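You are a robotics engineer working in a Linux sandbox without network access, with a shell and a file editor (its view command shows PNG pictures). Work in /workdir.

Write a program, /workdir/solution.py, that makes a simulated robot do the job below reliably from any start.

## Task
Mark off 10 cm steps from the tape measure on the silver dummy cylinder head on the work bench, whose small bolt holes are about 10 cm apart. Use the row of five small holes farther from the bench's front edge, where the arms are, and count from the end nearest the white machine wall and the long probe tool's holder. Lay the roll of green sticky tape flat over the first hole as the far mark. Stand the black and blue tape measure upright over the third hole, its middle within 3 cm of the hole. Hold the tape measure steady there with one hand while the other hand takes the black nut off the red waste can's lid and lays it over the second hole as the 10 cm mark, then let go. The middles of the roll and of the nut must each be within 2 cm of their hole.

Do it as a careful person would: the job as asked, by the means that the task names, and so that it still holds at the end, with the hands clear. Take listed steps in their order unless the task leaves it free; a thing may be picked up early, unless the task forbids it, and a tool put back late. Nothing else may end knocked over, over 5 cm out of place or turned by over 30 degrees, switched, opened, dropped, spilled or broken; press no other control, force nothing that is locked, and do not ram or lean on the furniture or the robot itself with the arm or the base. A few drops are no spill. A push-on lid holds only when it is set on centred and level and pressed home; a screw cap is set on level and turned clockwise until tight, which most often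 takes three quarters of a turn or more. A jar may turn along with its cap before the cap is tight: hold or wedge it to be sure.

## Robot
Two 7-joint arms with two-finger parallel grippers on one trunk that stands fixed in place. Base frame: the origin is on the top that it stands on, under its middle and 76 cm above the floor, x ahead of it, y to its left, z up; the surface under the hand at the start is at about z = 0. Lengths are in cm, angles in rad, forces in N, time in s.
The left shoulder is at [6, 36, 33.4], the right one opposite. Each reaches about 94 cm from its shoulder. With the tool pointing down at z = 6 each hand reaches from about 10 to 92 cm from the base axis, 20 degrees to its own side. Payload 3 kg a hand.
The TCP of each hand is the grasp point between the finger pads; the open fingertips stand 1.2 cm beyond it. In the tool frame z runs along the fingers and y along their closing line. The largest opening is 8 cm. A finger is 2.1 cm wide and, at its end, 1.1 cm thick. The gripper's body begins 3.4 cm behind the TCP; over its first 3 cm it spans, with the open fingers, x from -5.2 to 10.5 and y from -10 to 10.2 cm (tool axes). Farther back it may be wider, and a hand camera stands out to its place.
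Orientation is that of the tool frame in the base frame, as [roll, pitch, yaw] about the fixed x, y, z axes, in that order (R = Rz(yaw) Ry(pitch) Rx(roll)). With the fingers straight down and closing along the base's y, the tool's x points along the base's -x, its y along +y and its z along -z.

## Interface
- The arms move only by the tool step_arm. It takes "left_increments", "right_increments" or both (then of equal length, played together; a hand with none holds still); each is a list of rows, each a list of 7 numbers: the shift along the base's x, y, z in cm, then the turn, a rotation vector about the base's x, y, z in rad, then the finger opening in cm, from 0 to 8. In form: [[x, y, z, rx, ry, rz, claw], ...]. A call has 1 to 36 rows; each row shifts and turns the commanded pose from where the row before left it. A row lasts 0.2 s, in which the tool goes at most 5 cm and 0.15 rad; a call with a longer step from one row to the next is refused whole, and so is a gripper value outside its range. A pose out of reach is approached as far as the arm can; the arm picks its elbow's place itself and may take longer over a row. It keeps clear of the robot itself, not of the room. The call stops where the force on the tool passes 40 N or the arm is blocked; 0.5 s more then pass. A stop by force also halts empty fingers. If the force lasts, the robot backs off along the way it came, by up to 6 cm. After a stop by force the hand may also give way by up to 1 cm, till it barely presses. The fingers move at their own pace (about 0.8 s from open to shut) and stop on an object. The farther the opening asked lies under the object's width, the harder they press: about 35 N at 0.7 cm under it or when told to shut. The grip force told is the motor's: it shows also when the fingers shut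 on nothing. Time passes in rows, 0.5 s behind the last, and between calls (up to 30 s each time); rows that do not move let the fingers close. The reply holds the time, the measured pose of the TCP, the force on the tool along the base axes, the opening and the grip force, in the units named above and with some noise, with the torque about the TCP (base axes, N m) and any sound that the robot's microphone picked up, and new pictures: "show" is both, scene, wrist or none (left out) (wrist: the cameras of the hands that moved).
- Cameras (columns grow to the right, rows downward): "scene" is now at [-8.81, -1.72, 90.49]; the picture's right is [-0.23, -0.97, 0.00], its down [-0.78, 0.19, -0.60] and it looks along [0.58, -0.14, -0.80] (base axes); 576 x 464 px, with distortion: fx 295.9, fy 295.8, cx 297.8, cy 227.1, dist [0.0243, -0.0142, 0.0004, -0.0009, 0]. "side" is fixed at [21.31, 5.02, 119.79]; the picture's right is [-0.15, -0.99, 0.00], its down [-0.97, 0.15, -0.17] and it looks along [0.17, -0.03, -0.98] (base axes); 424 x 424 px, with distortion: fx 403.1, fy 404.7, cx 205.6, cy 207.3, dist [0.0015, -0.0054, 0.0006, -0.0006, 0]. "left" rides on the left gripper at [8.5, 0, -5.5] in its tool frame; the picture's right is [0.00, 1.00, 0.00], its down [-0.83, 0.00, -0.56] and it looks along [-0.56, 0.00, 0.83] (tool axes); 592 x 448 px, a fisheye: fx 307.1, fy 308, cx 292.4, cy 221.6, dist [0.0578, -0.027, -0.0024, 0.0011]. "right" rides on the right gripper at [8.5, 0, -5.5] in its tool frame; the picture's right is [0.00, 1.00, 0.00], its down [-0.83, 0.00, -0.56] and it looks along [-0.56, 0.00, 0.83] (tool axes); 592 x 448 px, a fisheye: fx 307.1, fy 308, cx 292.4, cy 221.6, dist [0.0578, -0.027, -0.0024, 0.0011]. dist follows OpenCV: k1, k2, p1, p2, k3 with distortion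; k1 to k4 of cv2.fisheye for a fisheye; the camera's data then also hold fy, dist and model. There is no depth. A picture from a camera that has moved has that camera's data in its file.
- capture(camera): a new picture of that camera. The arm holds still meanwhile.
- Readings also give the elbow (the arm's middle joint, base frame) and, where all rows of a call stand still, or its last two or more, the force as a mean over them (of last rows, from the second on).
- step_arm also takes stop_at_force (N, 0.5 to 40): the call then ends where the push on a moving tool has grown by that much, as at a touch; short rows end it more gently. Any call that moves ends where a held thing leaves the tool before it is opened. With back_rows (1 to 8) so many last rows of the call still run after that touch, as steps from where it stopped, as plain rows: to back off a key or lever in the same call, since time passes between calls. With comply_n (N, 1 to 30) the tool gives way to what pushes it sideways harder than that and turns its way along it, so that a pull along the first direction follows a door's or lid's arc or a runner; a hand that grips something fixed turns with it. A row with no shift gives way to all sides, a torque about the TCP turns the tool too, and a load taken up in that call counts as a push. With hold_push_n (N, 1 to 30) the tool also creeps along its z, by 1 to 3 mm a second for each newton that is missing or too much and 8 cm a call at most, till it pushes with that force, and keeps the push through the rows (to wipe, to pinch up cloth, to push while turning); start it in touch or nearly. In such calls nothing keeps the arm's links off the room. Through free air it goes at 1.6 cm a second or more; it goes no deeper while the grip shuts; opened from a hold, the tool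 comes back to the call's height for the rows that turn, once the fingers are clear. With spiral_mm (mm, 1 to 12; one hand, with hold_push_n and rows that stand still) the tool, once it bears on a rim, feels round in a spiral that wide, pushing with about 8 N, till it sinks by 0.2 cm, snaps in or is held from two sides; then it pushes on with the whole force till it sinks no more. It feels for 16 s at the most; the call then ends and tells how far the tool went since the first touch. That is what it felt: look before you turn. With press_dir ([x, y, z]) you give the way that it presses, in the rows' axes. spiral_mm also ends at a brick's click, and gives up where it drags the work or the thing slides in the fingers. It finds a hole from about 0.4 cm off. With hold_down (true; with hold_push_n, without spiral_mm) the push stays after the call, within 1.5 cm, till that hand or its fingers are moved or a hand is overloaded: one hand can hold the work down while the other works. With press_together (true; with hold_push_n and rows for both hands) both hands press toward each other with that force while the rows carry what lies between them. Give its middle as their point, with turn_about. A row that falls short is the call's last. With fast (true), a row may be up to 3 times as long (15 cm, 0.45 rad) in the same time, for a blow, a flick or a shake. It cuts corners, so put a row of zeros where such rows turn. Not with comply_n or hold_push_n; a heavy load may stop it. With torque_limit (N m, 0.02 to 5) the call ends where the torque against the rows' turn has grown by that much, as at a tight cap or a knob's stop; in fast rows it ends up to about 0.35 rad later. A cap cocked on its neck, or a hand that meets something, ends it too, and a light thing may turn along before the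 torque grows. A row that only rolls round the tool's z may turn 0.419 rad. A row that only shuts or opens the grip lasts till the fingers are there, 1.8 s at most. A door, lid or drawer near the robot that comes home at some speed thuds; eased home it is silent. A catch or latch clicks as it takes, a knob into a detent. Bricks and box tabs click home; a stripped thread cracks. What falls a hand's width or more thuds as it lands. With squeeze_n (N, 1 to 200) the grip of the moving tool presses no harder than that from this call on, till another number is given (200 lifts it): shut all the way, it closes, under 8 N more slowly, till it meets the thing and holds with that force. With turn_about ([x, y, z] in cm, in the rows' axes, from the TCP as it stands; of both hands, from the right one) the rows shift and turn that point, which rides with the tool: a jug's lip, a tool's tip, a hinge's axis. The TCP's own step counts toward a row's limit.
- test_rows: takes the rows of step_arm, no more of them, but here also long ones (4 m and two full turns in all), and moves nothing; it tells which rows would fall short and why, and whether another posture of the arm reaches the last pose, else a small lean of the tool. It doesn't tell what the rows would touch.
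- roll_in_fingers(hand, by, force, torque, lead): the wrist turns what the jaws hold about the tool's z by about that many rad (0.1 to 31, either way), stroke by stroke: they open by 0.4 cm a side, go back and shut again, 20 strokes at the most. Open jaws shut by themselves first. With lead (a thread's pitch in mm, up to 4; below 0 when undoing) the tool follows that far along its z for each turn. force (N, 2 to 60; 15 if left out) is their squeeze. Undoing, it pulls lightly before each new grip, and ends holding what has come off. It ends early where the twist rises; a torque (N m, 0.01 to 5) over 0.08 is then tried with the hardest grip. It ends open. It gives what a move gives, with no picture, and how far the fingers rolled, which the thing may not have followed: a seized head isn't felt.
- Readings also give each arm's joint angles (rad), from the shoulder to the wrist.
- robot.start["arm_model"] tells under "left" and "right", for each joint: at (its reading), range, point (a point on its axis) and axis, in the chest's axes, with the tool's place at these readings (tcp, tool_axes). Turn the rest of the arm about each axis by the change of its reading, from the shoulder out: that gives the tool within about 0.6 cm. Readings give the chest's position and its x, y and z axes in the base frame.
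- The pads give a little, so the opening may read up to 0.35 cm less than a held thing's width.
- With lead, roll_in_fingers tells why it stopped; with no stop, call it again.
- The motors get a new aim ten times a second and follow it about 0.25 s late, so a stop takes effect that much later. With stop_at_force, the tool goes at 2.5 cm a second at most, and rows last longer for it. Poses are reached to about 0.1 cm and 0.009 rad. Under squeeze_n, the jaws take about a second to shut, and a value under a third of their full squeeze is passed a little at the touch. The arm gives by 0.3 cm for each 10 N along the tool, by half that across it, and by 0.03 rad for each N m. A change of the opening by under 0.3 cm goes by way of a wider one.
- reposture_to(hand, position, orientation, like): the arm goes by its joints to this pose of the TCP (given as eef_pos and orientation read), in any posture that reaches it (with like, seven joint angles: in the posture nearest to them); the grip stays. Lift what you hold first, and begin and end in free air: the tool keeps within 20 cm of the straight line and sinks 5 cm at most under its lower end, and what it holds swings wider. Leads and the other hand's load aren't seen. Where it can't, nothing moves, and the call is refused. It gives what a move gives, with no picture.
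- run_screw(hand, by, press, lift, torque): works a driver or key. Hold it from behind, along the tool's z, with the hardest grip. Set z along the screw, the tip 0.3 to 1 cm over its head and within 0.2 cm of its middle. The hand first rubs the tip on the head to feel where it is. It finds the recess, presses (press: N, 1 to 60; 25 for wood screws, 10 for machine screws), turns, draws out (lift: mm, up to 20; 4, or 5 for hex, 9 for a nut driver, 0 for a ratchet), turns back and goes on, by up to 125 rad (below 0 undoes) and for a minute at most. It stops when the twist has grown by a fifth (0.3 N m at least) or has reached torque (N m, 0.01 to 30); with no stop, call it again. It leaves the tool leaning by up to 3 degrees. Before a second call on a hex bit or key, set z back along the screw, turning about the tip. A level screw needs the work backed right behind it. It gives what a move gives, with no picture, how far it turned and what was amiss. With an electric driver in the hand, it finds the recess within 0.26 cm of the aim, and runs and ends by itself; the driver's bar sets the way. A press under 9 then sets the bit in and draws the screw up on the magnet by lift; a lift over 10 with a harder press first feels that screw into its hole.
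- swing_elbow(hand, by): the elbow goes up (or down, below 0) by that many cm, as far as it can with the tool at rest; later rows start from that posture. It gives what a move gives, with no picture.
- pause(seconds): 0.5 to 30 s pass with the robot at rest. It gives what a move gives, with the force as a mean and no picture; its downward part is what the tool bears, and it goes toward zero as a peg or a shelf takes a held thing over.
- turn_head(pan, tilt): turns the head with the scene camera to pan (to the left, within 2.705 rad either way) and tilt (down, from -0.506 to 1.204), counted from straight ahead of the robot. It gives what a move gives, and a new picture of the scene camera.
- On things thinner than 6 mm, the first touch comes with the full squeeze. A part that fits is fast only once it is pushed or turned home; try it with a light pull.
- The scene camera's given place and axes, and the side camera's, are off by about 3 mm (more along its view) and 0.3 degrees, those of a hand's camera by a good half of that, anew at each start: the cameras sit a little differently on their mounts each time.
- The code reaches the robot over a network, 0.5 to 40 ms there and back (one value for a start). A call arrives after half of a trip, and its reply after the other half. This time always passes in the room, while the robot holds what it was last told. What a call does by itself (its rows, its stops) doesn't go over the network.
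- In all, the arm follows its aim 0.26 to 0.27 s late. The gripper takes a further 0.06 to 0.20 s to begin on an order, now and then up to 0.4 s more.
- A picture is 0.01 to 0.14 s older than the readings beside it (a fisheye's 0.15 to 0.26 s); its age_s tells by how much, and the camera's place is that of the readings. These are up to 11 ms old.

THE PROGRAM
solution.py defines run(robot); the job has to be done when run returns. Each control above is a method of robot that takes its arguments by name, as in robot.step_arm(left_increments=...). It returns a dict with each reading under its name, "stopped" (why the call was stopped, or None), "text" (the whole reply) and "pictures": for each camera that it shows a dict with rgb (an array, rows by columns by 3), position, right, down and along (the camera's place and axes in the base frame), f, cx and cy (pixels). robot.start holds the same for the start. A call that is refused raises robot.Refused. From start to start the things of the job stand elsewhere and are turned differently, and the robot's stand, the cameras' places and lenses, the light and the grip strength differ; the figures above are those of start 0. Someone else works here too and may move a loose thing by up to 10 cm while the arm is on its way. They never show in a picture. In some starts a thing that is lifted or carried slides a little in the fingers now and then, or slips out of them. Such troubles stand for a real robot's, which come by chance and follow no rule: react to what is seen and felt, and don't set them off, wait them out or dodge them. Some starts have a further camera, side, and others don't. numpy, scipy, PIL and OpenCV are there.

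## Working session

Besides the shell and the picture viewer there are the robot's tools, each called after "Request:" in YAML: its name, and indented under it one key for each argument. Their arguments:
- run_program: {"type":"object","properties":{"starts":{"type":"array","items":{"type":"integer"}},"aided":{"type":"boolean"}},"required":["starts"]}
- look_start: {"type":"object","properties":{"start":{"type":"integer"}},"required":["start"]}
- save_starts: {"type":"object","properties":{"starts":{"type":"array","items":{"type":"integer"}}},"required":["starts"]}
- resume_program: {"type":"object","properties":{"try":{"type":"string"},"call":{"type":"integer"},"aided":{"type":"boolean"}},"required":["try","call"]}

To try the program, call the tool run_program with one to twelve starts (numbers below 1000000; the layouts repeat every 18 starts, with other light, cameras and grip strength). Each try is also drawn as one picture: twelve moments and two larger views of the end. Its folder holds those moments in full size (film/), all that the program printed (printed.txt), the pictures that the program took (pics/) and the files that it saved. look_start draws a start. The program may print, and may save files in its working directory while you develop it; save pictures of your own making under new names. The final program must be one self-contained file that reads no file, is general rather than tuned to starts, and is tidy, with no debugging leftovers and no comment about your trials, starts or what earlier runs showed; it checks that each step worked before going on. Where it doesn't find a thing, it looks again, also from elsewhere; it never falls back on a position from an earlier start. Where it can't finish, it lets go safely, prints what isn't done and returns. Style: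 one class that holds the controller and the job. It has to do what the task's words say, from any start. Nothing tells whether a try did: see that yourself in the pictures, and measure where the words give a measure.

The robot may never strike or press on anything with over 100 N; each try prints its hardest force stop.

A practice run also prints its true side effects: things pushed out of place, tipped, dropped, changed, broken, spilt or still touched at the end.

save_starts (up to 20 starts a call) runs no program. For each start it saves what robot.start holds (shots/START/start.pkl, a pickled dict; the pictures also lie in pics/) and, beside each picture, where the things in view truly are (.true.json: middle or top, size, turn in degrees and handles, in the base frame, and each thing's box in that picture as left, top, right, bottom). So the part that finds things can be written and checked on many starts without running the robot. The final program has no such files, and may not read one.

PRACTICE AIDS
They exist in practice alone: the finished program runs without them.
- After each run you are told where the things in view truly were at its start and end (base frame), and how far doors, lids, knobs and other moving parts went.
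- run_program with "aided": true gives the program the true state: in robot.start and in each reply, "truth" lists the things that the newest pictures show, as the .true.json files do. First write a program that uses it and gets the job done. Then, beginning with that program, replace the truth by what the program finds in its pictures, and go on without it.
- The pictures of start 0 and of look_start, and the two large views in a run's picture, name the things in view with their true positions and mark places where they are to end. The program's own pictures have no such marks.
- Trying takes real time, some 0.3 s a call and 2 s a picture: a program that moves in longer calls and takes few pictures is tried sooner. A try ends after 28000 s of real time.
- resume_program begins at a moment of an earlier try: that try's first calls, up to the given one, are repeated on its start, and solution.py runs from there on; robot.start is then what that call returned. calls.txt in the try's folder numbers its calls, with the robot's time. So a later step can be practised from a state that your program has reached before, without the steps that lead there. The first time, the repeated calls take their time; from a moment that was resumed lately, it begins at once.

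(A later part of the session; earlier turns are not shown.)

Request:
run_program:
  starts: [64,65,66,67,68,69,70,71]
  aided: true

```text
start 64: the program ran to its end; ended at 840 s after 177 calls; force stops 0; side effects: lid nut was dropped, not set down; tape measure was dropped, not set down; insulating tape was dropped, not set down; picture: runs/023_start64/film.png
truly, at the start (base frame, cm): insulating tape middle [52.8, 23.8, 1.0], turned -16.0 degrees; dummy head on the bench middle [33.0, -21.7, 8.3], turned -90.0 degrees; tape measure middle [58.8, -12.5, 3.3], turned -90.0 degrees; black nut middle [48.1, 38.7, 26.4], turned -65.0 degrees; waste can lid middle [47.0, 40.0, 27.5], turned to -0.0 degrees (shut 0.0, open 98.0); probe tool slide switch middle [21.8, 19.7, 25.6], slid to 0.0 (shut 0.0, open 1.2); probe tool zero button middle [21.8, 15.3, 25.6], slid to -0.0 (shut 0.0, open 0.4); red waste can middle [47.0, 40.5, 13.7], turned -90.0 degrees; multi-probe tool middle [23.1, 28.5, 21.4], turned -90.0 degrees; steel oil pot middle [40.0, 11.3, 3.0], turned -90.0 degrees; sponge middle [35.0, 21.3, 1.6]; fourth probe middle [22.0, 18.9, 8.5], slid to -0.0 (shut 0.0, open 1.4)
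truly, at the end (base frame, cm): insulating tape middle [37.5, -1.1, 12.4], turned -48.0 degrees; dummy head on the bench middle [33.0, -21.7, 8.3], turned -90.0 degrees; tape measure middle [37.3, -20.3, 14.7], turned -89.0 degrees; black nut middle [37.4, -11.2, 11.8], turned 150.0 degrees; probe tool zero button middle [21.8, 15.3, 25.6], slid to -0.0 (shut 0.0, open 0.4); probe tool slide switch middle [21.8, 19.7, 25.6], slid to 0.0 (shut 0.0, open 1.2); waste can lid middle [47.0, 40.0, 27.5], turned to -0.0 degrees (shut 0.0, open 98.0); multi-probe tool middle [23.1, 28.5, 21.4], turned -90.0 degrees; head bolt middle [40.0, -51.8, 7.7], turned 2.0 degrees; head bolt middle [35.0, -51.8, 7.7], turned -21.0 degrees; head bolt middle [30.0, -51.8, 7.7], turned -44.0 degrees; fourth probe middle [22.0, 18.9, 8.5], slid to -0.0 (shut 0.0, open 1.4); fifth probe middle [22.0, 9.3, 8.5], slid to -0.0 (shut 0.0, open 1.4); red waste can middle [47.0, 40.5, 13.7], turned -90.0 degrees; steel oil pot middle [40.0, 11.3, 3.0], turned -90.0 degrees; head bolt middle [25.0, -51.8, 7.7], turned -67.0 degrees
truly, parts that move: waste can lid turns from 0 (shut) to 98 (open) degrees: -0 at the start, -0 to -0 on the way, -0 at the end; probe tool slide switch slides from 0 (shut) to 12 (open) mm: 0 at the start, 0 to 0 on the way, 0 at the end; probe tool zero button slides from 0 (shut) to 4 (open) mm: -0 at the start, -0 to -0 on the way, -0 at the end; fourth probe slides from 0 (shut) to 14 (open) mm: -0 at the start, -0 to -0 on the way, -0 at the end; fifth probe slides from 0 (shut) to 14 (open) mm: -0 at the start, -0 to -0 on the way, -0 at the end; third probe slides from 0 (shut) to 14 (open) mm: -0 at the start, -0 to -0 on the way, -0 at the end; second probe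 slides from 0 (shut) to 14 (open) mm: -0 at the start, -0 to -0 on the way, -0 at the end; right seat foot slides from 0 (shut) to 3 (open) mm: -0 at the start, -0 to -0 on the way, -0 at the end
Trying again: the roll slipped out of the right hand.
Trying again: the tape measure slipped out of the right hand.
Trying again: the nut slipped out of the left hand.
Trying again: the nut is no longer where it was.
Done: the roll, the nut and the tape measure mark the first three holes.
END t 839.8 cpu 516 hole1 [37.3, -1.2, 11.4]

start 65: the program ran to its end; ended at 684 s after 151 calls; force stops 0; side effects: lid nut was dropped, not set down; tape measure was dropped, not set down; picture: runs/023_start65/film.png
truly, at the start (base frame, cm): insulating tape middle [52.9, 6.1, 1.0], turned 102.0 degrees; dummy head on the bench middle [33.0, -26.7, 8.3], turned -90.0 degrees; tape measure middle [56.5, -37.6, 3.3], turned -90.0 degrees; black nut middle [48.1, 32.8, 26.4], turned -65.0 degrees; waste can lid middle [47.0, 34.1, 27.5], turned to -0.0 degrees (shut 0.0, open 98.0); probe tool zero button middle [21.8, 10.3, 25.6], slid to -0.0 (shut 0.0, open 0.4); probe tool slide switch middle [21.8, 14.7, 25.6], slid to 0.0 (shut 0.0, open 1.2); multi-probe tool middle [23.1, 23.5, 21.4], turned -90.0 degrees; right seat foot middle [22.0, 9.1, 13.0], slid to -0.0 (shut 0.0, open 0.3); steel oil pot middle [40.0, 5.4, 3.0], turned -90.0 degrees; head bolt middle [40.0, -56.8, 7.7], turned 2.0 degrees; red waste can middle [47.0, 34.6, 13.7], turned -90.0 degrees; head bolt middle [35.0, -56.8, 7.7], turned -21.0 degrees; fifth probe middle [22.0, 4.3, 8.5], slid to -0.0 (shut 0.0, open 1.4); sponge middle [35.0, 15.4, 1.6]; fourth probe middle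 [22.0, 13.9, 8.5], slid to -0.0 (shut 0.0, open 1.4)
truly, at the end (base frame, cm): insulating tape middle [37.6, -6.1, 12.4], turned 125.0 degrees; dummy head on the bench middle [33.0, -26.7, 8.3], turned -90.0 degrees; tape measure middle [37.2, -25.3, 14.7], turned -91.0 degrees; black nut middle [37.4, -15.7, 11.8], turned 29.0 degrees; waste can lid middle [47.0, 34.1, 27.5], turned to -0.0 degrees (shut 0.0, open 98.0); probe tool slide switch middle [21.8, 14.7, 25.6], slid to 0.0 (shut 0.0, open 1.2); probe tool zero button middle [21.8, 10.3, 25.6], slid to -0.0 (shut 0.0, open 0.4); multi-probe tool middle [23.1, 23.5, 21.4], turned -90.0 degrees; red waste can middle [47.0, 34.6, 13.7], turned -90.0 degrees; fourth probe middle [22.0, 13.9, 8.5], slid to -0.0 (shut 0.0, open 1.4); third probe middle [22.0, 23.5, 8.5], slid to -0.0 (shut 0.0, open 1.4); head bolt middle [40.0, -56.8, 7.7], turned 2.0 degrees; head bolt middle [35.0, -56.8, 7.7], turned -21.0 degrees; sponge middle [35.0, 15.4, 1.6]; head bolt middle [30.0, -56.8, 7.7], turned -44.0 degrees; steel oil pot middle [40.0, 5.4, 3.0], turned -90.0 degrees
truly, parts that move: waste can lid turns from 0 (shut) to 98 (open) degrees: -0 at the start, -0 to -0 on the way, -0 at the end; probe tool zero button slides from 0 (shut) to 4 (open) mm: -0 at the start, -0 to -0 on the way, -0 at the end; probe tool slide switch slides from 0 (shut) to 12 (open) mm: 0 at the start, 0 to 0 on the way, 0 at the end; right seat foot slides from 0 (shut) to 3 (open) mm: -0 at the start, -0 to -0 on the way, -0 at the end; fifth probe slides from 0 (shut) to 14 (open) mm: -0 at the start, -0 to -0 on the way, -0 at the end; fourth probe slides from 0 (shut) to 14 (open) mm: -0 at the start, -0 to -0 on the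 way, -0 at the end; third probe slides from 0 (shut) to 14 (open) mm: -0 at the start, -0 to -0 on the way, -0 at the end; left seat foot slides from 0 (shut) to 3 (open) mm: -0 at the start, -0 to -0 on the way, -0 at the end
Trying again: the roll slipped out of the right hand.
Trying again: the tape measure slipped out of the right hand.
Trying again: the nut slipped out of the left hand.
Done: the roll, the nut and the tape measure mark the first three holes.
END t 684.2 cpu 414 hole1 [37.5, -6.3, 11.4]

start 66: the program ran to its end; ended at 773 s after 163 calls; force stops 0; side effects: insulating tape was dropped, not set down; lid nut was dropped, not set down; picture: runs/023_start66/film.png
truly, at the start (base frame, cm): insulating tape middle [54.6, 20.5, 1.0], turned 163.0 degrees; dummy head on the bench middle [33.0, -21.7, 8.3], turned -90.0 degrees; tape measure middle [59.6, -26.4, 3.3], turned -90.0 degrees; black nut middle [48.1, 39.3, 26.4], turned -65.0 degrees; probe tool zero button middle [21.8, 15.3, 25.6], slid to -0.0 (shut 0.0, open 0.4); probe tool slide switch middle [21.8, 19.7, 25.6], slid to 0.0 (shut 0.0, open 1.2); waste can lid middle [47.0, 40.6, 27.5], turned to -0.0 degrees (shut 0.0, open 98.0); multi-probe tool middle [23.1, 28.5, 21.4], turned -90.0 degrees; head bolt middle [40.0, -51.8, 7.7], turned 2.0 degrees; right seat foot middle [22.0, 14.1, 13.0], slid to -0.0 (shut 0.0, open 0.3)
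truly, at the end (base frame, cm): insulating tape middle [37.6, -1.6, 12.4], turned 110.0 degrees; dummy head on the bench middle [33.0, -21.7, 8.3], turned -90.0 degrees; tape measure middle [37.5, -20.6, 14.7], turned -90.0 degrees; black nut middle [37.7, -11.2, 11.8], turned 120.0 degrees; probe tool zero button middle [21.8, 15.3, 25.6], slid to -0.0 (shut 0.0, open 0.4); probe tool slide switch middle [21.8, 19.7, 25.6], slid to 0.0 (shut 0.0, open 1.2); waste can lid middle [47.0, 40.6, 27.5], turned to -0.0 degrees (shut 0.0, open 98.0); multi-probe tool middle [23.1, 28.5, 21.4], turned -90.0 degrees; head bolt middle [40.0, -51.8, 7.7], turned 2.0 degrees; head bolt middle [35.0, -51.8, 7.7], turned -21.0 degrees; head bolt middle [30.0, -51.8, 7.7], turned -44.0 degrees; fourth probe middle [22.0, 18.9, 8.5], slid to -0.0 (shut 0.0, open 1.4); fifth probe middle [22.0, 9.3, 8.5], slid to -0.0 (shut 0.0, open 1.4); red waste can middle [47.0, 41.1, 13.7], turned -90.0 degrees; head bolt middle [25.0, -51.8, 7.7], turned -67.0 degrees; steel oil pot middle [40.0, 12.0, 3.0], turned -90.0 degrees
truly, parts that move: probe tool zero button slides from 0 (shut) to 4 (open) mm: -0 at the start, -0 to -0 on the way, -0 at the end; probe tool slide switch slides from 0 (shut) to 12 (open) mm: 0 at the start, 0 to 0 on the way, 0 at the end; waste can lid turns from 0 (shut) to 98 (open) degrees: -0 at the start, -0 to -0 on the way, -0 at the end; right seat foot slides from 0 (shut) to 3 (open) mm: -0 at the start, -0 to -0 on the way, -0 at the end; fourth probe slides from 0 (shut) to 14 (open) mm: -0 at the start, -0 to -0 on the way, -0 at the end; fifth probe slides from 0 (shut) to 14 (open) mm: -0 at the start, -0 to -0 on the way, -0 at the end; third probe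 slides from 0 (shut) to 14 (open) mm: -0 at the start, -0 to -0 on the way, -0 at the end; second probe slides from 0 (shut) to 14 (open) mm: -0 at the start, -0 to -0 on the way, -0 at the end
Trying again: the roll slipped out of the right hand.
Trying again: the tape measure slipped out of the right hand.
Trying again: the nut slipped out of the left hand.
Done: the roll, the nut and the tape measure mark the first three holes.
END t 772.8 cpu 482 hole1 [37.6, -1.6, 11.4]

start 67: the program ran to its end; ended at 699 s after 157 calls; force stops 0; side effects: insulating tape tipped; insulating tape was dropped, not set down; lid nut was dropped, not set down; picture: runs/023_start67/film.png
truly, at the start (base frame, cm): insulating tape middle [47.1, 20.3, 1.0], turned -5.0 degrees; dummy head on the bench middle [33.0, -26.7, 8.3], turned -90.0 degrees; tape measure middle [58.0, -14.1, 3.3], turned -90.0 degrees; black nut middle [48.1, 36.4, 26.4], turned -65.0 degrees; waste can lid middle [47.0, 37.7, 27.5], turned to -0.0 degrees (shut 0.0, open 98.0); red waste can middle [47.0, 38.2, 13.7], turned -90.0 degrees; probe tool slide switch middle [21.8, 14.7, 25.6], slid to 0.0 (shut 0.0, open 1.2); probe tool zero button middle [21.8, 10.3, 25.6], slid to -0.0 (shut 0.0, open 0.4); steel dowel middle [65.0, -34.0, 0.6], turned -90.0 degrees; setting bar middle [50.0, -23.0, 0.8], turned -89.0 degrees; steel dowel middle [65.8, -36.2, 0.6], turned -90.0 degrees; steel dowel middle [65.0, -38.4, 0.6], turned -90.0 degrees; multi-probe tool middle [23.1, 23.5, 21.4], turned -90.0 degrees; silver nut middle [57.0, -46.0, 0.8], turned -90.0 degrees; steel dowel middle [65.8, -40.6, 0.6], turned -90.0 degrees; silver nut middle [60.6, -46.3, 0.8],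 turned -33.0 degrees
truly, at the end (base frame, cm): insulating tape middle [37.9, -6.5, 12.4], turned -111.0 degrees; dummy head on the bench middle [33.0, -26.7, 8.3], turned -90.0 degrees; tape measure middle [37.7, -25.9, 14.7], turned -90.0 degrees; black nut middle [37.8, -16.2, 11.8], turned 29.0 degrees; probe tool slide switch middle [21.8, 14.7, 25.6], slid to 0.0 (shut 0.0, open 1.2); probe tool zero button middle [21.8, 10.3, 25.6], slid to -0.0 (shut 0.0, open 0.4); waste can lid middle [47.0, 37.7, 27.5], turned to -0.0 degrees (shut 0.0, open 98.0); multi-probe tool middle [23.1, 23.5, 21.4], turned -90.0 degrees; red waste can middle [47.0, 38.2, 13.7], turned -90.0 degrees; fourth probe middle [22.0, 13.9, 8.5], slid to -0.0 (shut 0.0, open 1.4); third probe middle [22.0, 23.5, 8.5], slid to -0.0 (shut 0.0, open 1.4); head bolt middle [40.0, -56.8, 7.7], turned 2.0 degrees; head bolt middle [35.0, -56.8, 7.7], turned -21.0 degrees; fifth probe middle [22.0, 4.3, 8.5], slid to -0.0 (shut 0.0, open 1.4); steel oil pot middle [40.0, 9.0, 3.0], turned -90.0 degrees; head bolt middle [30.0, -56.8, 7.7], turned -44.0 degrees
truly, parts that move: waste can lid turns from 0 (shut) to 98 (open) degrees: -0 at the start, -0 to -0 on the way, -0 at the end; probe tool slide switch slides from 0 (shut) to 12 (open) mm: 0 at the start, 0 to 0 on the way, 0 at the end; probe tool zero button slides from 0 (shut) to 4 (open) mm: -0 at the start, -0 to -0 on the way, -0 at the end; fourth probe slides from 0 (shut) to 14 (open) mm: -0 at the start, -0 to -0 on the way, -0 at the end; third probe slides from 0 (shut) to 14 (open) mm: -0 at the start, -0 to -0 on the way, -0 at the end; fifth probe slides from 0 (shut) to 14 (open) mm: -0 at the start, -0 to -0 on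 the way, -0 at the end; second probe slides from 0 (shut) to 14 (open) mm: -0 at the start, -0 to -0 on the way, -0 at the end; first probe slides from 0 (shut) to 14 (open) mm: -0 at the start, -0 to -0 on the way, -0 at the end
Trying again: the roll slipped out of the right hand.
Trying again: the tape measure slipped out of the right hand.
Trying again: the nut slipped out of the left hand.
Done: the roll, the nut and the tape measure mark the first three holes.
END t 699.0 cpu 403 hole1 [37.8, -6.6, 11.4]

start 68: the program ran to its end; ended at 867 s after 172 calls; force stops 0; side effects: lid nut was dropped, not set down; insulating tape was dropped, not set down; picture: runs/023_start68/film.png
truly, at the start (base frame, cm): insulating tape middle [53.4, 16.5, 1.0], turned -48.0 degrees; dummy head on the bench middle [33.0, -26.7, 8.3], turned -90.0 degrees; tape measure middle [55.2, -32.8, 3.3], turned -90.0 degrees; black nut middle [48.1, 32.1, 26.4], turned -65.0 degrees; waste can lid middle [47.0, 33.4, 27.5], turned to -0.0 degrees (shut 0.0, open 98.0); probe tool zero button middle [21.8, 10.3, 25.6], slid to -0.0 (shut 0.0, open 0.4); probe tool slide switch middle [21.8, 14.7, 25.6], slid to 0.0 (shut 0.0, open 1.2); multi-probe tool middle [23.1, 23.5, 21.4], turned -90.0 degrees; red waste can middle [47.0, 33.9, 13.7], turned -90.0 degrees; right seat foot middle [22.0, 9.1, 13.0], slid to -0.0 (shut 0.0, open 0.3)
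truly, at the end (base frame, cm): insulating tape middle [37.9, -6.3, 12.4], turned -39.0 degrees; dummy head on the bench middle [33.0, -26.7, 8.3], turned -90.0 degrees; tape measure middle [37.4, -25.4, 14.7], turned -89.0 degrees; black nut middle [37.8, -16.4, 11.8], turned 29.0 degrees; waste can lid middle [47.0, 33.4, 27.5], turned to -0.0 degrees (shut 0.0, open 98.0); probe tool slide switch middle [21.8, 14.7, 25.6], slid to 0.0 (shut 0.0, open 1.2); probe tool zero button middle [21.8, 10.3, 25.6], slid to -0.0 (shut 0.0, open 0.4); multi-probe tool middle [23.1, 23.5, 21.4], turned -90.0 degrees; red waste can middle [47.0, 33.9, 13.7], turned -90.0 degrees; fourth probe middle [22.0, 13.9, 8.5], slid to -0.0 (shut 0.0, open 1.4); third probe middle [22.0, 23.5, 8.5], slid to -0.0 (shut 0.0, open 1.4); head bolt middle [40.0, -56.8, 7.7], turned 2.0 degrees; head bolt middle [35.0, -56.8, 7.7], turned -21.0 degrees; fifth probe middle [22.0, 4.3, 8.5], slid to -0.0 (shut 0.0, open 1.4); head bolt middle [30.0, -56.8, 7.7], turned -44.0 degrees; sponge middle [35.0, 14.7, 1.6]
truly, parts that move: waste can lid turns from 0 (shut) to 98 (open) degrees: -0 at the start, -0 to -0 on the way, -0 at the end; probe tool zero button slides from 0 (shut) to 4 (open) mm: -0 at the start, -0 to -0 on the way, -0 at the end; probe tool slide switch slides from 0 (shut) to 12 (open) mm: 0 at the start, 0 to 0 on the way, 0 at the end; right seat foot slides from 0 (shut) to 3 (open) mm: -0 at the start, -0 to -0 on the way, -0 at the end; fourth probe slides from 0 (shut) to 14 (open) mm: -0 at the start, -0 to -0 on the way, -0 at the end; third probe slides from 0 (shut) to 14 (open) mm: -0 at the start, -0 to -0 on the way, -0 at the end; fifth probe slides from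 0 (shut) to 14 (open) mm: -0 at the start, -0 to -0 on the way, -0 at the end; left seat foot slides from 0 (shut) to 3 (open) mm: -0 at the start, -0 to -0 on the way, -0 at the end
Trying again: the roll slipped out of the right hand.
Trying again: the tape measure slipped out of the right hand.
Trying again: the nut slipped out of the left hand.
Trying again: the nut is no longer where it was.
Done: the roll, the nut and the tape measure mark the first three holes.
END t 867.5 cpu 553 hole1 [37.8, -6.3, 11.4]

start 69: the program ran to its end; ended at 903 s after 196 calls; force stops 0; side effects: none; picture: runs/023_start69/film.png
truly, at the start (base frame, cm): insulating tape middle [49.2, 1.3, 1.0], turned 75.0 degrees; dummy head on the bench middle [33.0, -31.7, 8.3], turned -90.0 degrees; tape measure middle [60.8, -29.9, 3.3], turned -90.0 degrees; black nut middle [48.1, 27.5, 26.4], turned -65.0 degrees; waste can lid middle [47.0, 28.8, 27.5], turned to -0.0 degrees (shut 0.0, open 98.0); probe tool zero button middle [21.8, 5.3, 25.6], slid to -0.0 (shut 0.0, open 0.4); probe tool slide switch middle [21.8, 9.7, 25.6], slid to 0.0 (shut 0.0, open 1.2); multi-probe tool middle [23.1, 18.5, 21.4], turned -90.0 degrees; right seat foot middle [22.0, 4.1, 13.0], slid to -0.0 (shut 0.0, open 0.3); red waste can middle [47.0, 29.3, 13.7], turned -90.0 degrees; steel oil pot middle [40.0, 0.1, 3.0], turned -90.0 degrees; fifth probe middle [22.0, -0.7, 8.5], slid to -0.0 (shut 0.0, open 1.4)
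truly, at the end (base frame, cm): insulating tape middle [37.7, -11.6, 12.4], turned 171.0 degrees; dummy head on the bench middle [33.0, -31.7, 8.3], turned -90.0 degrees; tape measure middle [37.7, -30.7, 14.7], turned -90.0 degrees; black nut middle [37.8, -20.4, 11.8], turned -32.0 degrees; waste can lid middle [47.0, 28.8, 27.5], turned to -0.0 degrees (shut 0.0, open 98.0); probe tool slide switch middle [21.8, 9.7, 25.6], slid to 0.0 (shut 0.0, open 1.2); probe tool zero button middle [21.8, 5.3, 25.6], slid to -0.0 (shut 0.0, open 0.4); multi-probe tool middle [23.1, 18.5, 21.4], turned -90.0 degrees; red waste can middle [47.0, 29.3, 13.7], turned -90.0 degrees; third probe middle [22.0, 18.5, 8.5], slid to -0.0 (shut 0.0, open 1.4); fourth probe middle [22.0, 8.9, 8.5], slid to -0.0 (shut 0.0, open 1.4); second probe middle [22.0, 28.1, 8.5], slid to -0.0 (shut 0.0, open 1.4); setting bar middle [50.0, -31.9, 0.8], turned -89.0 degrees; sponge middle [35.0, 10.1, 1.6]; fifth probe middle [22.0, -0.7, 8.5], slid to -0.0 (shut 0.0, open 1.4); head bolt middle [40.0, -61.8, 7.7], turned 2.0 degrees
truly, parts that move: waste can lid turns from 0 (shut) to 98 (open) degrees: -0 at the start, -0 to -0 on the way, -0 at the end; probe tool zero button slides from 0 (shut) to 4 (open) mm: -0 at the start, -0 to -0 on the way, -0 at the end; probe tool slide switch slides from 0 (shut) to 12 (open) mm: 0 at the start, 0 to 0 on the way, 0 at the end; right seat foot slides from 0 (shut) to 3 (open) mm: -0 at the start, -0 to -0 on the way, -0 at the end; fifth probe slides from 0 (shut) to 14 (open) mm: -0 at the start, -0 to -0 on the way, -0 at the end; left seat foot slides from 0 (shut) to 3 (open) mm: -0 at the start, -0 to -0 on the way, -0 at the end; third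 probe slides from 0 (shut) to 14 (open) mm: -0 at the start, -0 to -0 on the way, -0 at the end; fourth probe slides from 0 (shut) to 14 (open) mm: -0 at the start, -0 to -0 on the way, -0 at the end
Trying again: the roll slipped out of the right hand.
Trying again: the tape measure slipped out of the right hand.
Trying again: the nut slipped out of the left hand.
Trying again: the nut is no longer where it was.
Done: the roll, the nut and the tape measure mark the first three holes.
END t 903.3 cpu 576 hole1 [37.8, -11.6, 11.4]

start 70: the program ran to its end; ended at 867 s after 198 calls; force stops 0; side effects: insulating tape tipped; insulating tape was dropped, not set down; lid nut was dropped, not set down; picture: runs/023_start70/film.png
truly, at the start (base frame, cm): insulating tape middle [58.6, 12.2, 1.0], turned 118.0 degrees; dummy head on the bench middle [33.0, -26.7, 8.3], turned -90.0 degrees; tape measure middle [58.1, -22.6, 3.3], turned -90.0 degrees; black nut middle [48.1, 33.7, 26.4], turned -65.0 degrees; waste can lid middle [47.0, 35.0, 27.5], turned to -0.0 degrees (shut 0.0, open 98.0); probe tool slide switch middle [21.8, 14.7, 25.6], slid to 0.0 (shut 0.0, open 1.2); probe tool zero button middle [21.8, 10.3, 25.6], slid to -0.0 (shut 0.0, open 0.4); red waste can middle [47.0, 35.5, 13.7], turned -90.0 degrees; multi-probe tool middle [23.1, 23.5, 21.4], turned -90.0 degrees
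truly, at the end (base frame, cm): insulating tape middle [37.7, -6.6, 12.4], turned -173.0 degrees; dummy head on the bench middle [33.0, -26.7, 8.3], turned -90.0 degrees; tape measure middle [38.1, -25.2, 14.7], turned 90.0 degrees; black nut middle [37.8, -16.3, 11.8], turned -151.0 degrees; waste can lid middle [47.0, 35.0, 27.5], turned to -0.0 degrees (shut 0.0, open 98.0); probe tool slide switch middle [21.8, 14.7, 25.6], slid to 0.0 (shut 0.0, open 1.2); probe tool zero button middle [21.8, 10.3, 25.6], slid to -0.0 (shut 0.0, open 0.4); multi-probe tool middle [23.1, 23.5, 21.4], turned -90.0 degrees; red waste can middle [47.0, 35.5, 13.7], turned -90.0 degrees; fourth probe middle [22.0, 13.9, 8.5], slid to -0.0 (shut 0.0, open 1.4); third probe middle [22.0, 23.5, 8.5], slid to -0.0 (shut 0.0, open 1.4); head bolt middle [40.0, -56.8, 7.7], turned 2.0 degrees; head bolt middle [35.0, -56.8, 7.7], turned -21.0 degrees; fifth probe middle [22.0, 4.3, 8.5], slid to -0.0 (shut 0.0, open 1.4); steel oil pot middle [40.0, 6.3, 3.0], turned -90.0 degrees; sponge middle [35.0, 16.3, 1.6]
truly, parts that move: waste can lid turns from 0 (shut) to 98 (open) degrees: -0 at the start, -0 to -0 on the way, -0 at the end; probe tool slide switch slides from 0 (shut) to 12 (open) mm: 0 at the start, 0 to 0 on the way, 0 at the end; probe tool zero button slides from 0 (shut) to 4 (open) mm: -0 at the start, -0 to -0 on the way, -0 at the end; right seat foot slides from 0 (shut) to 3 (open) mm: -0 at the start, -0 to -0 on the way, -0 at the end; fourth probe slides from 0 (shut) to 14 (open) mm: -0 at the start, -0 to -0 on the way, -0 at the end; third probe slides from 0 (shut) to 14 (open) mm: -0 at the start, -0 to -0 on the way, -0 at the end; fifth probe slides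 from 0 (shut) to 14 (open) mm: -0 at the start, -0 to -0 on the way, -0 at the end; second probe slides from 0 (shut) to 14 (open) mm: -0 at the start, -0 to -0 on the way, -0 at the end
Trying again: the roll slipped out of the right hand.
Trying again: there was no room to grip the roll.
Trying again: the right hand fell short of its goal.
Trying again: the nut slipped out of the left hand.
Done: the roll, the nut and the tape measure mark the first three holes.
END t 867.5 cpu 492 hole1 [37.8, -6.6, 11.4]

start 71: the program ran to its end; ended at 999 s after 217 calls; force stops 0; side effects: none; picture: runs/023_start71/film.png
truly, at the start (base frame, cm): insulating tape middle [45.6, 11.2, 1.0], turned 170.0 degrees; dummy head on the bench middle [33.0, -31.7, 8.3], turned -90.0 degrees; tape measure middle [60.8, -44.4, 3.3], turned -90.0 degrees; black nut middle [48.1, 28.4, 26.4], turned -65.0 degrees; waste can lid middle [47.0, 29.7, 27.5], turned to -0.0 degrees (shut 0.0, open 98.0); head bolt middle [40.0, -61.8, 7.7], turned 2.0 degrees; probe tool slide switch middle [21.8, 9.7, 25.6], slid to 0.0 (shut 0.0, open 1.2); probe tool zero button middle [21.8, 5.3, 25.6], slid to -0.0 (shut 0.0, open 0.4); head bolt middle [35.0, -61.8, 7.7], turned -21.0 degrees; head bolt middle [30.0, -61.8, 7.7], turned -44.0 degrees; red waste can middle [47.0, 30.2, 13.7], turned -90.0 degrees; multi-probe tool middle [23.1, 18.5, 21.4], turned -90.0 degrees; silver nut middle [57.0, -54.0, 0.8], turned -90.0 degrees; silver nut middle [60.6, -54.3, 0.8], turned -33.0 degrees; silver nut middle [57.0, -57.8, 0.8], turned -71.0 degrees; blue parts tray middle [59.0, -58.0, 2.0], turned -88.0 degrees
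truly, at the end (base frame, cm): insulating tape middle [37.7, -11.5, 12.4], turned 170.0 degrees; dummy head on the bench middle [33.0, -31.7, 8.3], turned -90.0 degrees; tape measure middle [37.7, -30.8, 14.7], turned -90.0 degrees; black nut middle [37.5, -21.4, 11.8], turned -151.0 degrees; waste can lid middle [47.0, 29.7, 27.5], turned to -0.0 degrees (shut 0.0, open 98.0); probe tool slide switch middle [21.8, 9.7, 25.6], slid to 0.0 (shut 0.0, open 1.2); probe tool zero button middle [21.8, 5.3, 25.6], slid to -0.0 (shut 0.0, open 0.4); multi-probe tool middle [23.1, 18.5, 21.4], turned -90.0 degrees; red waste can middle [47.0, 30.2, 13.7], turned -90.0 degrees; third probe middle [22.0, 18.5, 8.5], slid to -0.0 (shut 0.0, open 1.4); fourth probe middle [22.0, 8.9, 8.5], slid to -0.0 (shut 0.0, open 1.4); second probe middle [22.0, 28.1, 8.5], slid to -0.0 (shut 0.0, open 1.4); sponge middle [35.0, 11.0, 1.6]; setting bar middle [50.0, -31.0, 0.8], turned -89.0 degrees; fifth probe middle [22.0, -0.7, 8.5], slid to -0.0 (shut 0.0, open 1.4); head bolt middle [40.0, -61.8, 7.7], turned 2.0 degrees
truly, parts that move: waste can lid turns from 0 (shut) to 98 (open) degrees: -0 at the start, -0 to -0 on the way, -0 at the end; probe tool slide switch slides from 0 (shut) to 12 (open) mm: 0 at the start, 0 to 0 on the way, 0 at the end; probe tool zero button slides from 0 (shut) to 4 (open) mm: -0 at the start, -0 to -0 on the way, -0 at the end; right seat foot slides from 0 (shut) to 3 (open) mm: -0 at the start, -0 to -0 on the way, -0 at the end; left seat foot slides from 0 (shut) to 3 (open) mm: -0 at the start, -0 to -0 on the way, -0 at the end; third probe slides from 0 (shut) to 14 (open) mm: -0 at the start, -0 to -0 on the way, -0 at the end; fourth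 probe slides from 0 (shut) to 14 (open) mm: -0 at the start, -0 to -0 on the way, -0 at the end; second probe slides from 0 (shut) to 14 (open) mm: -0 at the start, -0 to -0 on the way, -0 at the end
Trying again: the roll slipped out of the right hand.
Trying again: the tape measure slipped out of the right hand.
Trying again: the nut slipped out of the left hand.
Trying again: the left hand has no room at the nut.
Trying again: the left hand has no room at the nut.
Done: the roll, the nut and the tape measure mark the first three holes.
END t 998.6 cpu 597 hole1 [37.6, -11.4, 11.4]
```

```bash
cd /workdir; grep -l "hardest\|leant" runs/023*/log.txt; for s in 64 65 66 67 68 69 70 71; do echo == $s; grep -A8 "FUMBLE roll" runs/023_start$s/log.txt | grep "FUMBLE\|find" | cut -c1-150; done; echo; sed -n '/FUMBLE roll/,/FUMBLE nut/p' runs/023_start70/log.txt | grep -v "^  t" | cut -c1-170 | head -50
```

```text
== 64
FUMBLE roll [50.1, 9.0, 16.1, 41.1]
 find#5 roll 0.96/0.54 [50.17, 9.13, 0.9] yaw -5 tilt 0 | err [-0.13, 0.13, -0.1] yaw -34.0 tilt 0
== 65
FUMBLE roll [51.0, 6.3, 15.5, -25.9]
 find#5 roll 0.95/0.15 [51.33, 6.84, 0.9] yaw 5 tilt 0 | err [-0.07, 0.24, -0.1] yaw 109.0 tilt 0
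== 66
FUMBLE roll [50.1, 10.8, 15.9, 62.0]
 find#7 roll 0.98/0.29 [52.21, 9.52, 0.9] yaw 5 tilt 0 | err [0.01, 0.12, -0.1] yaw 129.0 tilt 0
== 67
FUMBLE roll [43.0, -4.9, 17.0, 13.3]
 find#5 roll 0.76/0.28 [50.17, -2.37, 2.5] yaw 12 tilt 0 | err [0.07, -0.17, -0.1] yaw -75.0 tilt 180
== 68
FUMBLE roll [47.6, -2.6, 17.1, -19.9]
 find#5 roll 0.97/0.28 [48.34, -0.69, 0.9] yaw -10 tilt 0 | err [-0.16, 0.11, -0.1] yaw -34.0 tilt 0
== 69
FUMBLE roll [42.0, -8.5, 16.9, 3.0]
 find#5 roll 0.70/0.26 [46.3, 8.03, 0.26] yaw 67 tilt 176 | err [0.5, 0.33, -0.74] yaw -141.0 tilt 0
== 70
FUMBLE roll [45.3, -1.2, 17.7, -6.6]
 find#7 roll 0.93/0.33 [46.66, 0.42, 0.9] yaw -2 tilt 0 | err [0.06, -0.18, -0.1] yaw -167.0 tilt 180
== 71
FUMBLE roll [50.4, 1.0, 11.8, 227.6]
 find#5 roll 0.92/0.24 [48.46, -0.04, 0.9] yaw -2 tilt 0 | err [-0.14, 0.26, -0.1] yaw 171.0 tilt 0

FUMBLE roll [45.3, -1.2, 17.7, -6.6]
TROUBLE the roll slipped out of the right hand
STEP call 31 t 147.0 missing ['roll', 'tape measure', 'nut'] steady False cpu 101
 choose right roll [38.44, -4.68, 32.64, 0.0, 6.0, 0.0] [[41.0, -5.0, 22.0, -6.0], [40.0, -5.0, 24.0, -5.0], [40.0, -5.0, 26.0, -3.0], [39.0, -5.0, 28.0, -2.0], [39.0, -5
 find#7 roll 0.93/0.33 [46.66, 0.42, 0.9] yaw -2 tilt 0 | err [0.06, -0.18, -0.1] yaw -167.0 tilt 180
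STEP call 35 t 152.9 missing ['roll', 'tape measure', 'nut'] steady False cpu 107
 choose right roll [46.93, 0.43, 2.49, 225.0, 10.0, -10.0] [[38.0, -5.0, 33.0, 0.0], [41.0, -4.0, 28.0, 45.0], [43.0, -3.0, 24.0, 90.0], [45.0, -2.0, 20.0, 135.0], [47.0,
 find#8 roll 0.98/0.29 [46.48, 0.68, 0.9] yaw -6 tilt 0 | err [-0.12, 0.08, -0.1] yaw -167.0 tilt 180
 find#9 roll 0.98/0.34 [46.48, 0.7, 0.9] yaw -19 tilt 0 | err [-0.12, 0.1, -0.1] yaw -167.0 tilt 180
TROUBLE there was no room to grip the roll
STEP call 50 t 223.2 missing ['roll', 'tape measure', 'nut'] steady False cpu 129
 choose right roll [48.32, 2.92, 21.24, 220.0, -6.0, 0.0] [[50.0, 4.0, 17.0, 225.0], [50.0, 4.0, 17.0, 225.0], [50.0, 3.0, 18.0, 222.0], [49.0, 3.0, 18.0, 221.0], [48.0, 
 find#10 roll 0.94/0.28 [49.85, 4.24, 0.9] yaw -3 tilt 0 | err [-0.05, 0.24, -0.1] yaw -171.0 tilt 180
STEP call 54 t 244.8 missing ['roll', 'tape measure', 'nut'] steady False cpu 150
 choose right roll [49.93, 4.25, 1.62, 7.28, -10.0, 0.0] [[41.0, -34.0, 42.0, -0.0], [43.0, -26.0, 36.0, 1.0], [45.0, -19.0, 29.0, 3.0], [47.0, -11.0, 23.0, 4.0], [49.0, 
 find#11 roll 0.99/0.18 [49.92, 3.96, 0.9] yaw 9 tilt 0 | err [0.02, -0.04, -0.1] yaw -171.0 tilt 180
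 find#12 roll 0.98/0.17 [50.08, 3.96, 0.61] yaw -44 tilt 0 | err [0.18, -0.04, -0.39] yaw -171.0 tilt 180
 choose right roll [37.94, -6.59, 13.09, 4.9, -9.71, 0.0] [[50.0, 4.0, 4.0, 7.0], [51.0, 2.0, 12.0, 12.0], [49.0, 2.0, 14.0, 9.0], [49.0, 1.0, 16.0, 10.0], [47.0, -0.0, 1
 find#13 roll 1.02/0.39 [37.81, -6.66, 12.0] yaw -51 tilt 0 | err [0.11, -0.06, -0.4] yaw -173.0 tilt 180
STEP call 75 t 345.9 missing ['tape measure', 'nut'] steady False cpu 202
 choose right tape measure [57.98, -22.81, 4.79, 88.11, 0.0, 0.0] [[40.0, -6.0, 22.0, 5.0], [43.0, -10.0, 20.0, 22.0], [47.0, -13.0, 19.0, 38.0], [51.0, -16.0, 17.0, 55.0
 find#14 tape measure 0.97/0.24 [58.22, -22.5, 3.37] yaw -90 tilt 0 | err [0.12, 0.1, 0.07] yaw -90.0 tilt 1
 find#15 tape measure 0.95/0.20 [58.27, -22.22, 2.95] yaw -90 tilt 0 | err [0.17, 0.38, -0.35] yaw -90.0 tilt 1
 choose right tape measure [37.78, -25.69, 16.28, 89.9, 0.28, 0.0] [[58.0, -22.0, 7.0, 88.0], [55.0, -22.0, 11.0, 85.0], [51.0, -22.0, 14.0, 83.0], [49.0, -25.0, 18.0, 87
FUMBLE tape measure [43.1, -25.1, 18.5, 88.4]
TROUBLE the right hand fell short of its goal
 choose right tape measure [58.27, -22.21, 4.53, 89.9, 0.28, 0.0] [[41.0, -25.0, 21.0, 89.0], [48.0, -25.0, 18.0, 90.0], [49.0, -26.0, 16.0, 90.0], [52.0, -25.0, 12.0, 89
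STEP call 93 t 472.7 missing ['tape measure', 'nut'] steady False cpu 289
 choose right tape measure [58.24, -22.27, 7.22, 89.99, 0.0, 0.03] [[58.0, -22.0, 16.0, 90.0], [58.0, -22.0, 16.0, 90.0], [58.0, -22.0, 16.0, 90.0], [58.0, -22.0, 16.0, 9
 find#16 tape measure 0.97/0.28 [58.46, -22.45, 3.37] yaw -90 tilt 0 | err [0.16, 0.15, 0.07] yaw -90.0 tilt 1
 choose right tape measure [58.46, -22.45, 4.79, 90.08, 0.0, 0.0] [[58.0, -22.0, 16.0, 90.0], [58.0, -22.0, 16.0, 90.0], [58.0, -22.0, 15.0, 90.0], [58.0, -22.0, 15.0, 90
 find#17 tape measure 0.98/0.26 [58.48, -22.43, 3.37] yaw -90 tilt 0 | err [0.18, 0.17, 0.07] yaw -90.0 tilt 1
 find#18 tape measure 0.93/0.24 [58.47, -22.14, 2.98] yaw -90 tilt 1 | err [0.17, 0.46, -0.32] yaw -90.0 tilt 1
 choose right tape measure [37.78, -25.67, 16.23, -90.1, -1.17, -0.0] [[58.0, -22.0, 7.0, 90.0], [58.0, -23.0, 8.0, 81.0], [59.0, -21.0, 11.0, 31.0], [60.0, -26.0, 9.0, -
 find#19 tape measure 0.92/0.30 [37.67, -25.32, 14.44] yaw 90 tilt 0 | err [-0.13, -0.12, -0.26] yaw 90.0 tilt 1
STEP call 117 t 580.9 missing ['nut'] steady False cpu 365
 choose right tape measure [37.67, -26.12, 15.94, 89.96, 18.0, 0.0] [[41.0, -34.0, 42.0, 0.0], [40.0, -33.0, 38.0, 18.0], [40.0, -32.0, 35.0, 36.0], [39.0, -31.0, 31.0, 5
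 find#20 tape measure 0.82/0.24 [37.94, -24.67, 14.44] yaw 91 tilt 0 | err [0.14, 0.53, -0.26] yaw 90.0 tilt 1
 find#21 tape measure 0.88/0.26 [38.01, -24.71, 14.44] yaw 89 tilt 0 | err [0.21, 0.49, -0.26] yaw 90.0 tilt 1
STEP call 131 t 631.6 missing ['nut'] steady True cpu 381
 choose left nut [47.67, 33.54, 27.43, -60.63, 4.0, 0.0] [[42.0, 27.0, 55.0, 0.0], [43.0, 28.0, 51.0, -12.0], [44.0, 30.0, 48.0, -24.0], [45.0, 31.0, 44.0, -36.0], [46.0,
 find#22 nut 0.84/0.31 [47.88, 33.71, 26.38] yaw -4 tilt 0 | err [-0.22, 0.01, -0.02] yaw -65.0 tilt 0
 find#23 nut 0.92/0.45 [47.85, 33.83, 26.38] yaw -6 tilt 0 | err [-0.25, 0.13, -0.02] yaw -65.0 tilt 0
 choose left nut [47.69, 34.18, 27.41, -65.72, 4.0, 0.0] [[47.0, 34.0, 36.0, -61.0], [47.0, 35.0, 36.0, -62.0], [47.0, 35.0, 36.0, -63.0], [47.0, 35.0, 36.0, -64.0], [47.
 find#24 nut 0.85/0.38 [47.9, 33.75, 26.38] yaw -5 tilt 0 | err [-0.2, 0.05, -0.02] yaw -65.0 tilt 0
 find#25 nut 0.93/0.35 [47.85, 33.88, 26.38] yaw -5 tilt 0 | err [-0.25, 0.18, -0.02] yaw -65.0 tilt 0
 choose left nut [37.79, -15.8, 12.77, -90.1, 7.9, -0.0] [[47.0, 35.0, 30.0, -66.0], [47.0, 29.0, 34.0, -67.0], [49.0, 16.0, 31.0, -72.0], [50.0, -3.0, 17.0, -82.0], [50.
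FUMBLE nut [49.8, 4.7, 22.6, -77.9]
```

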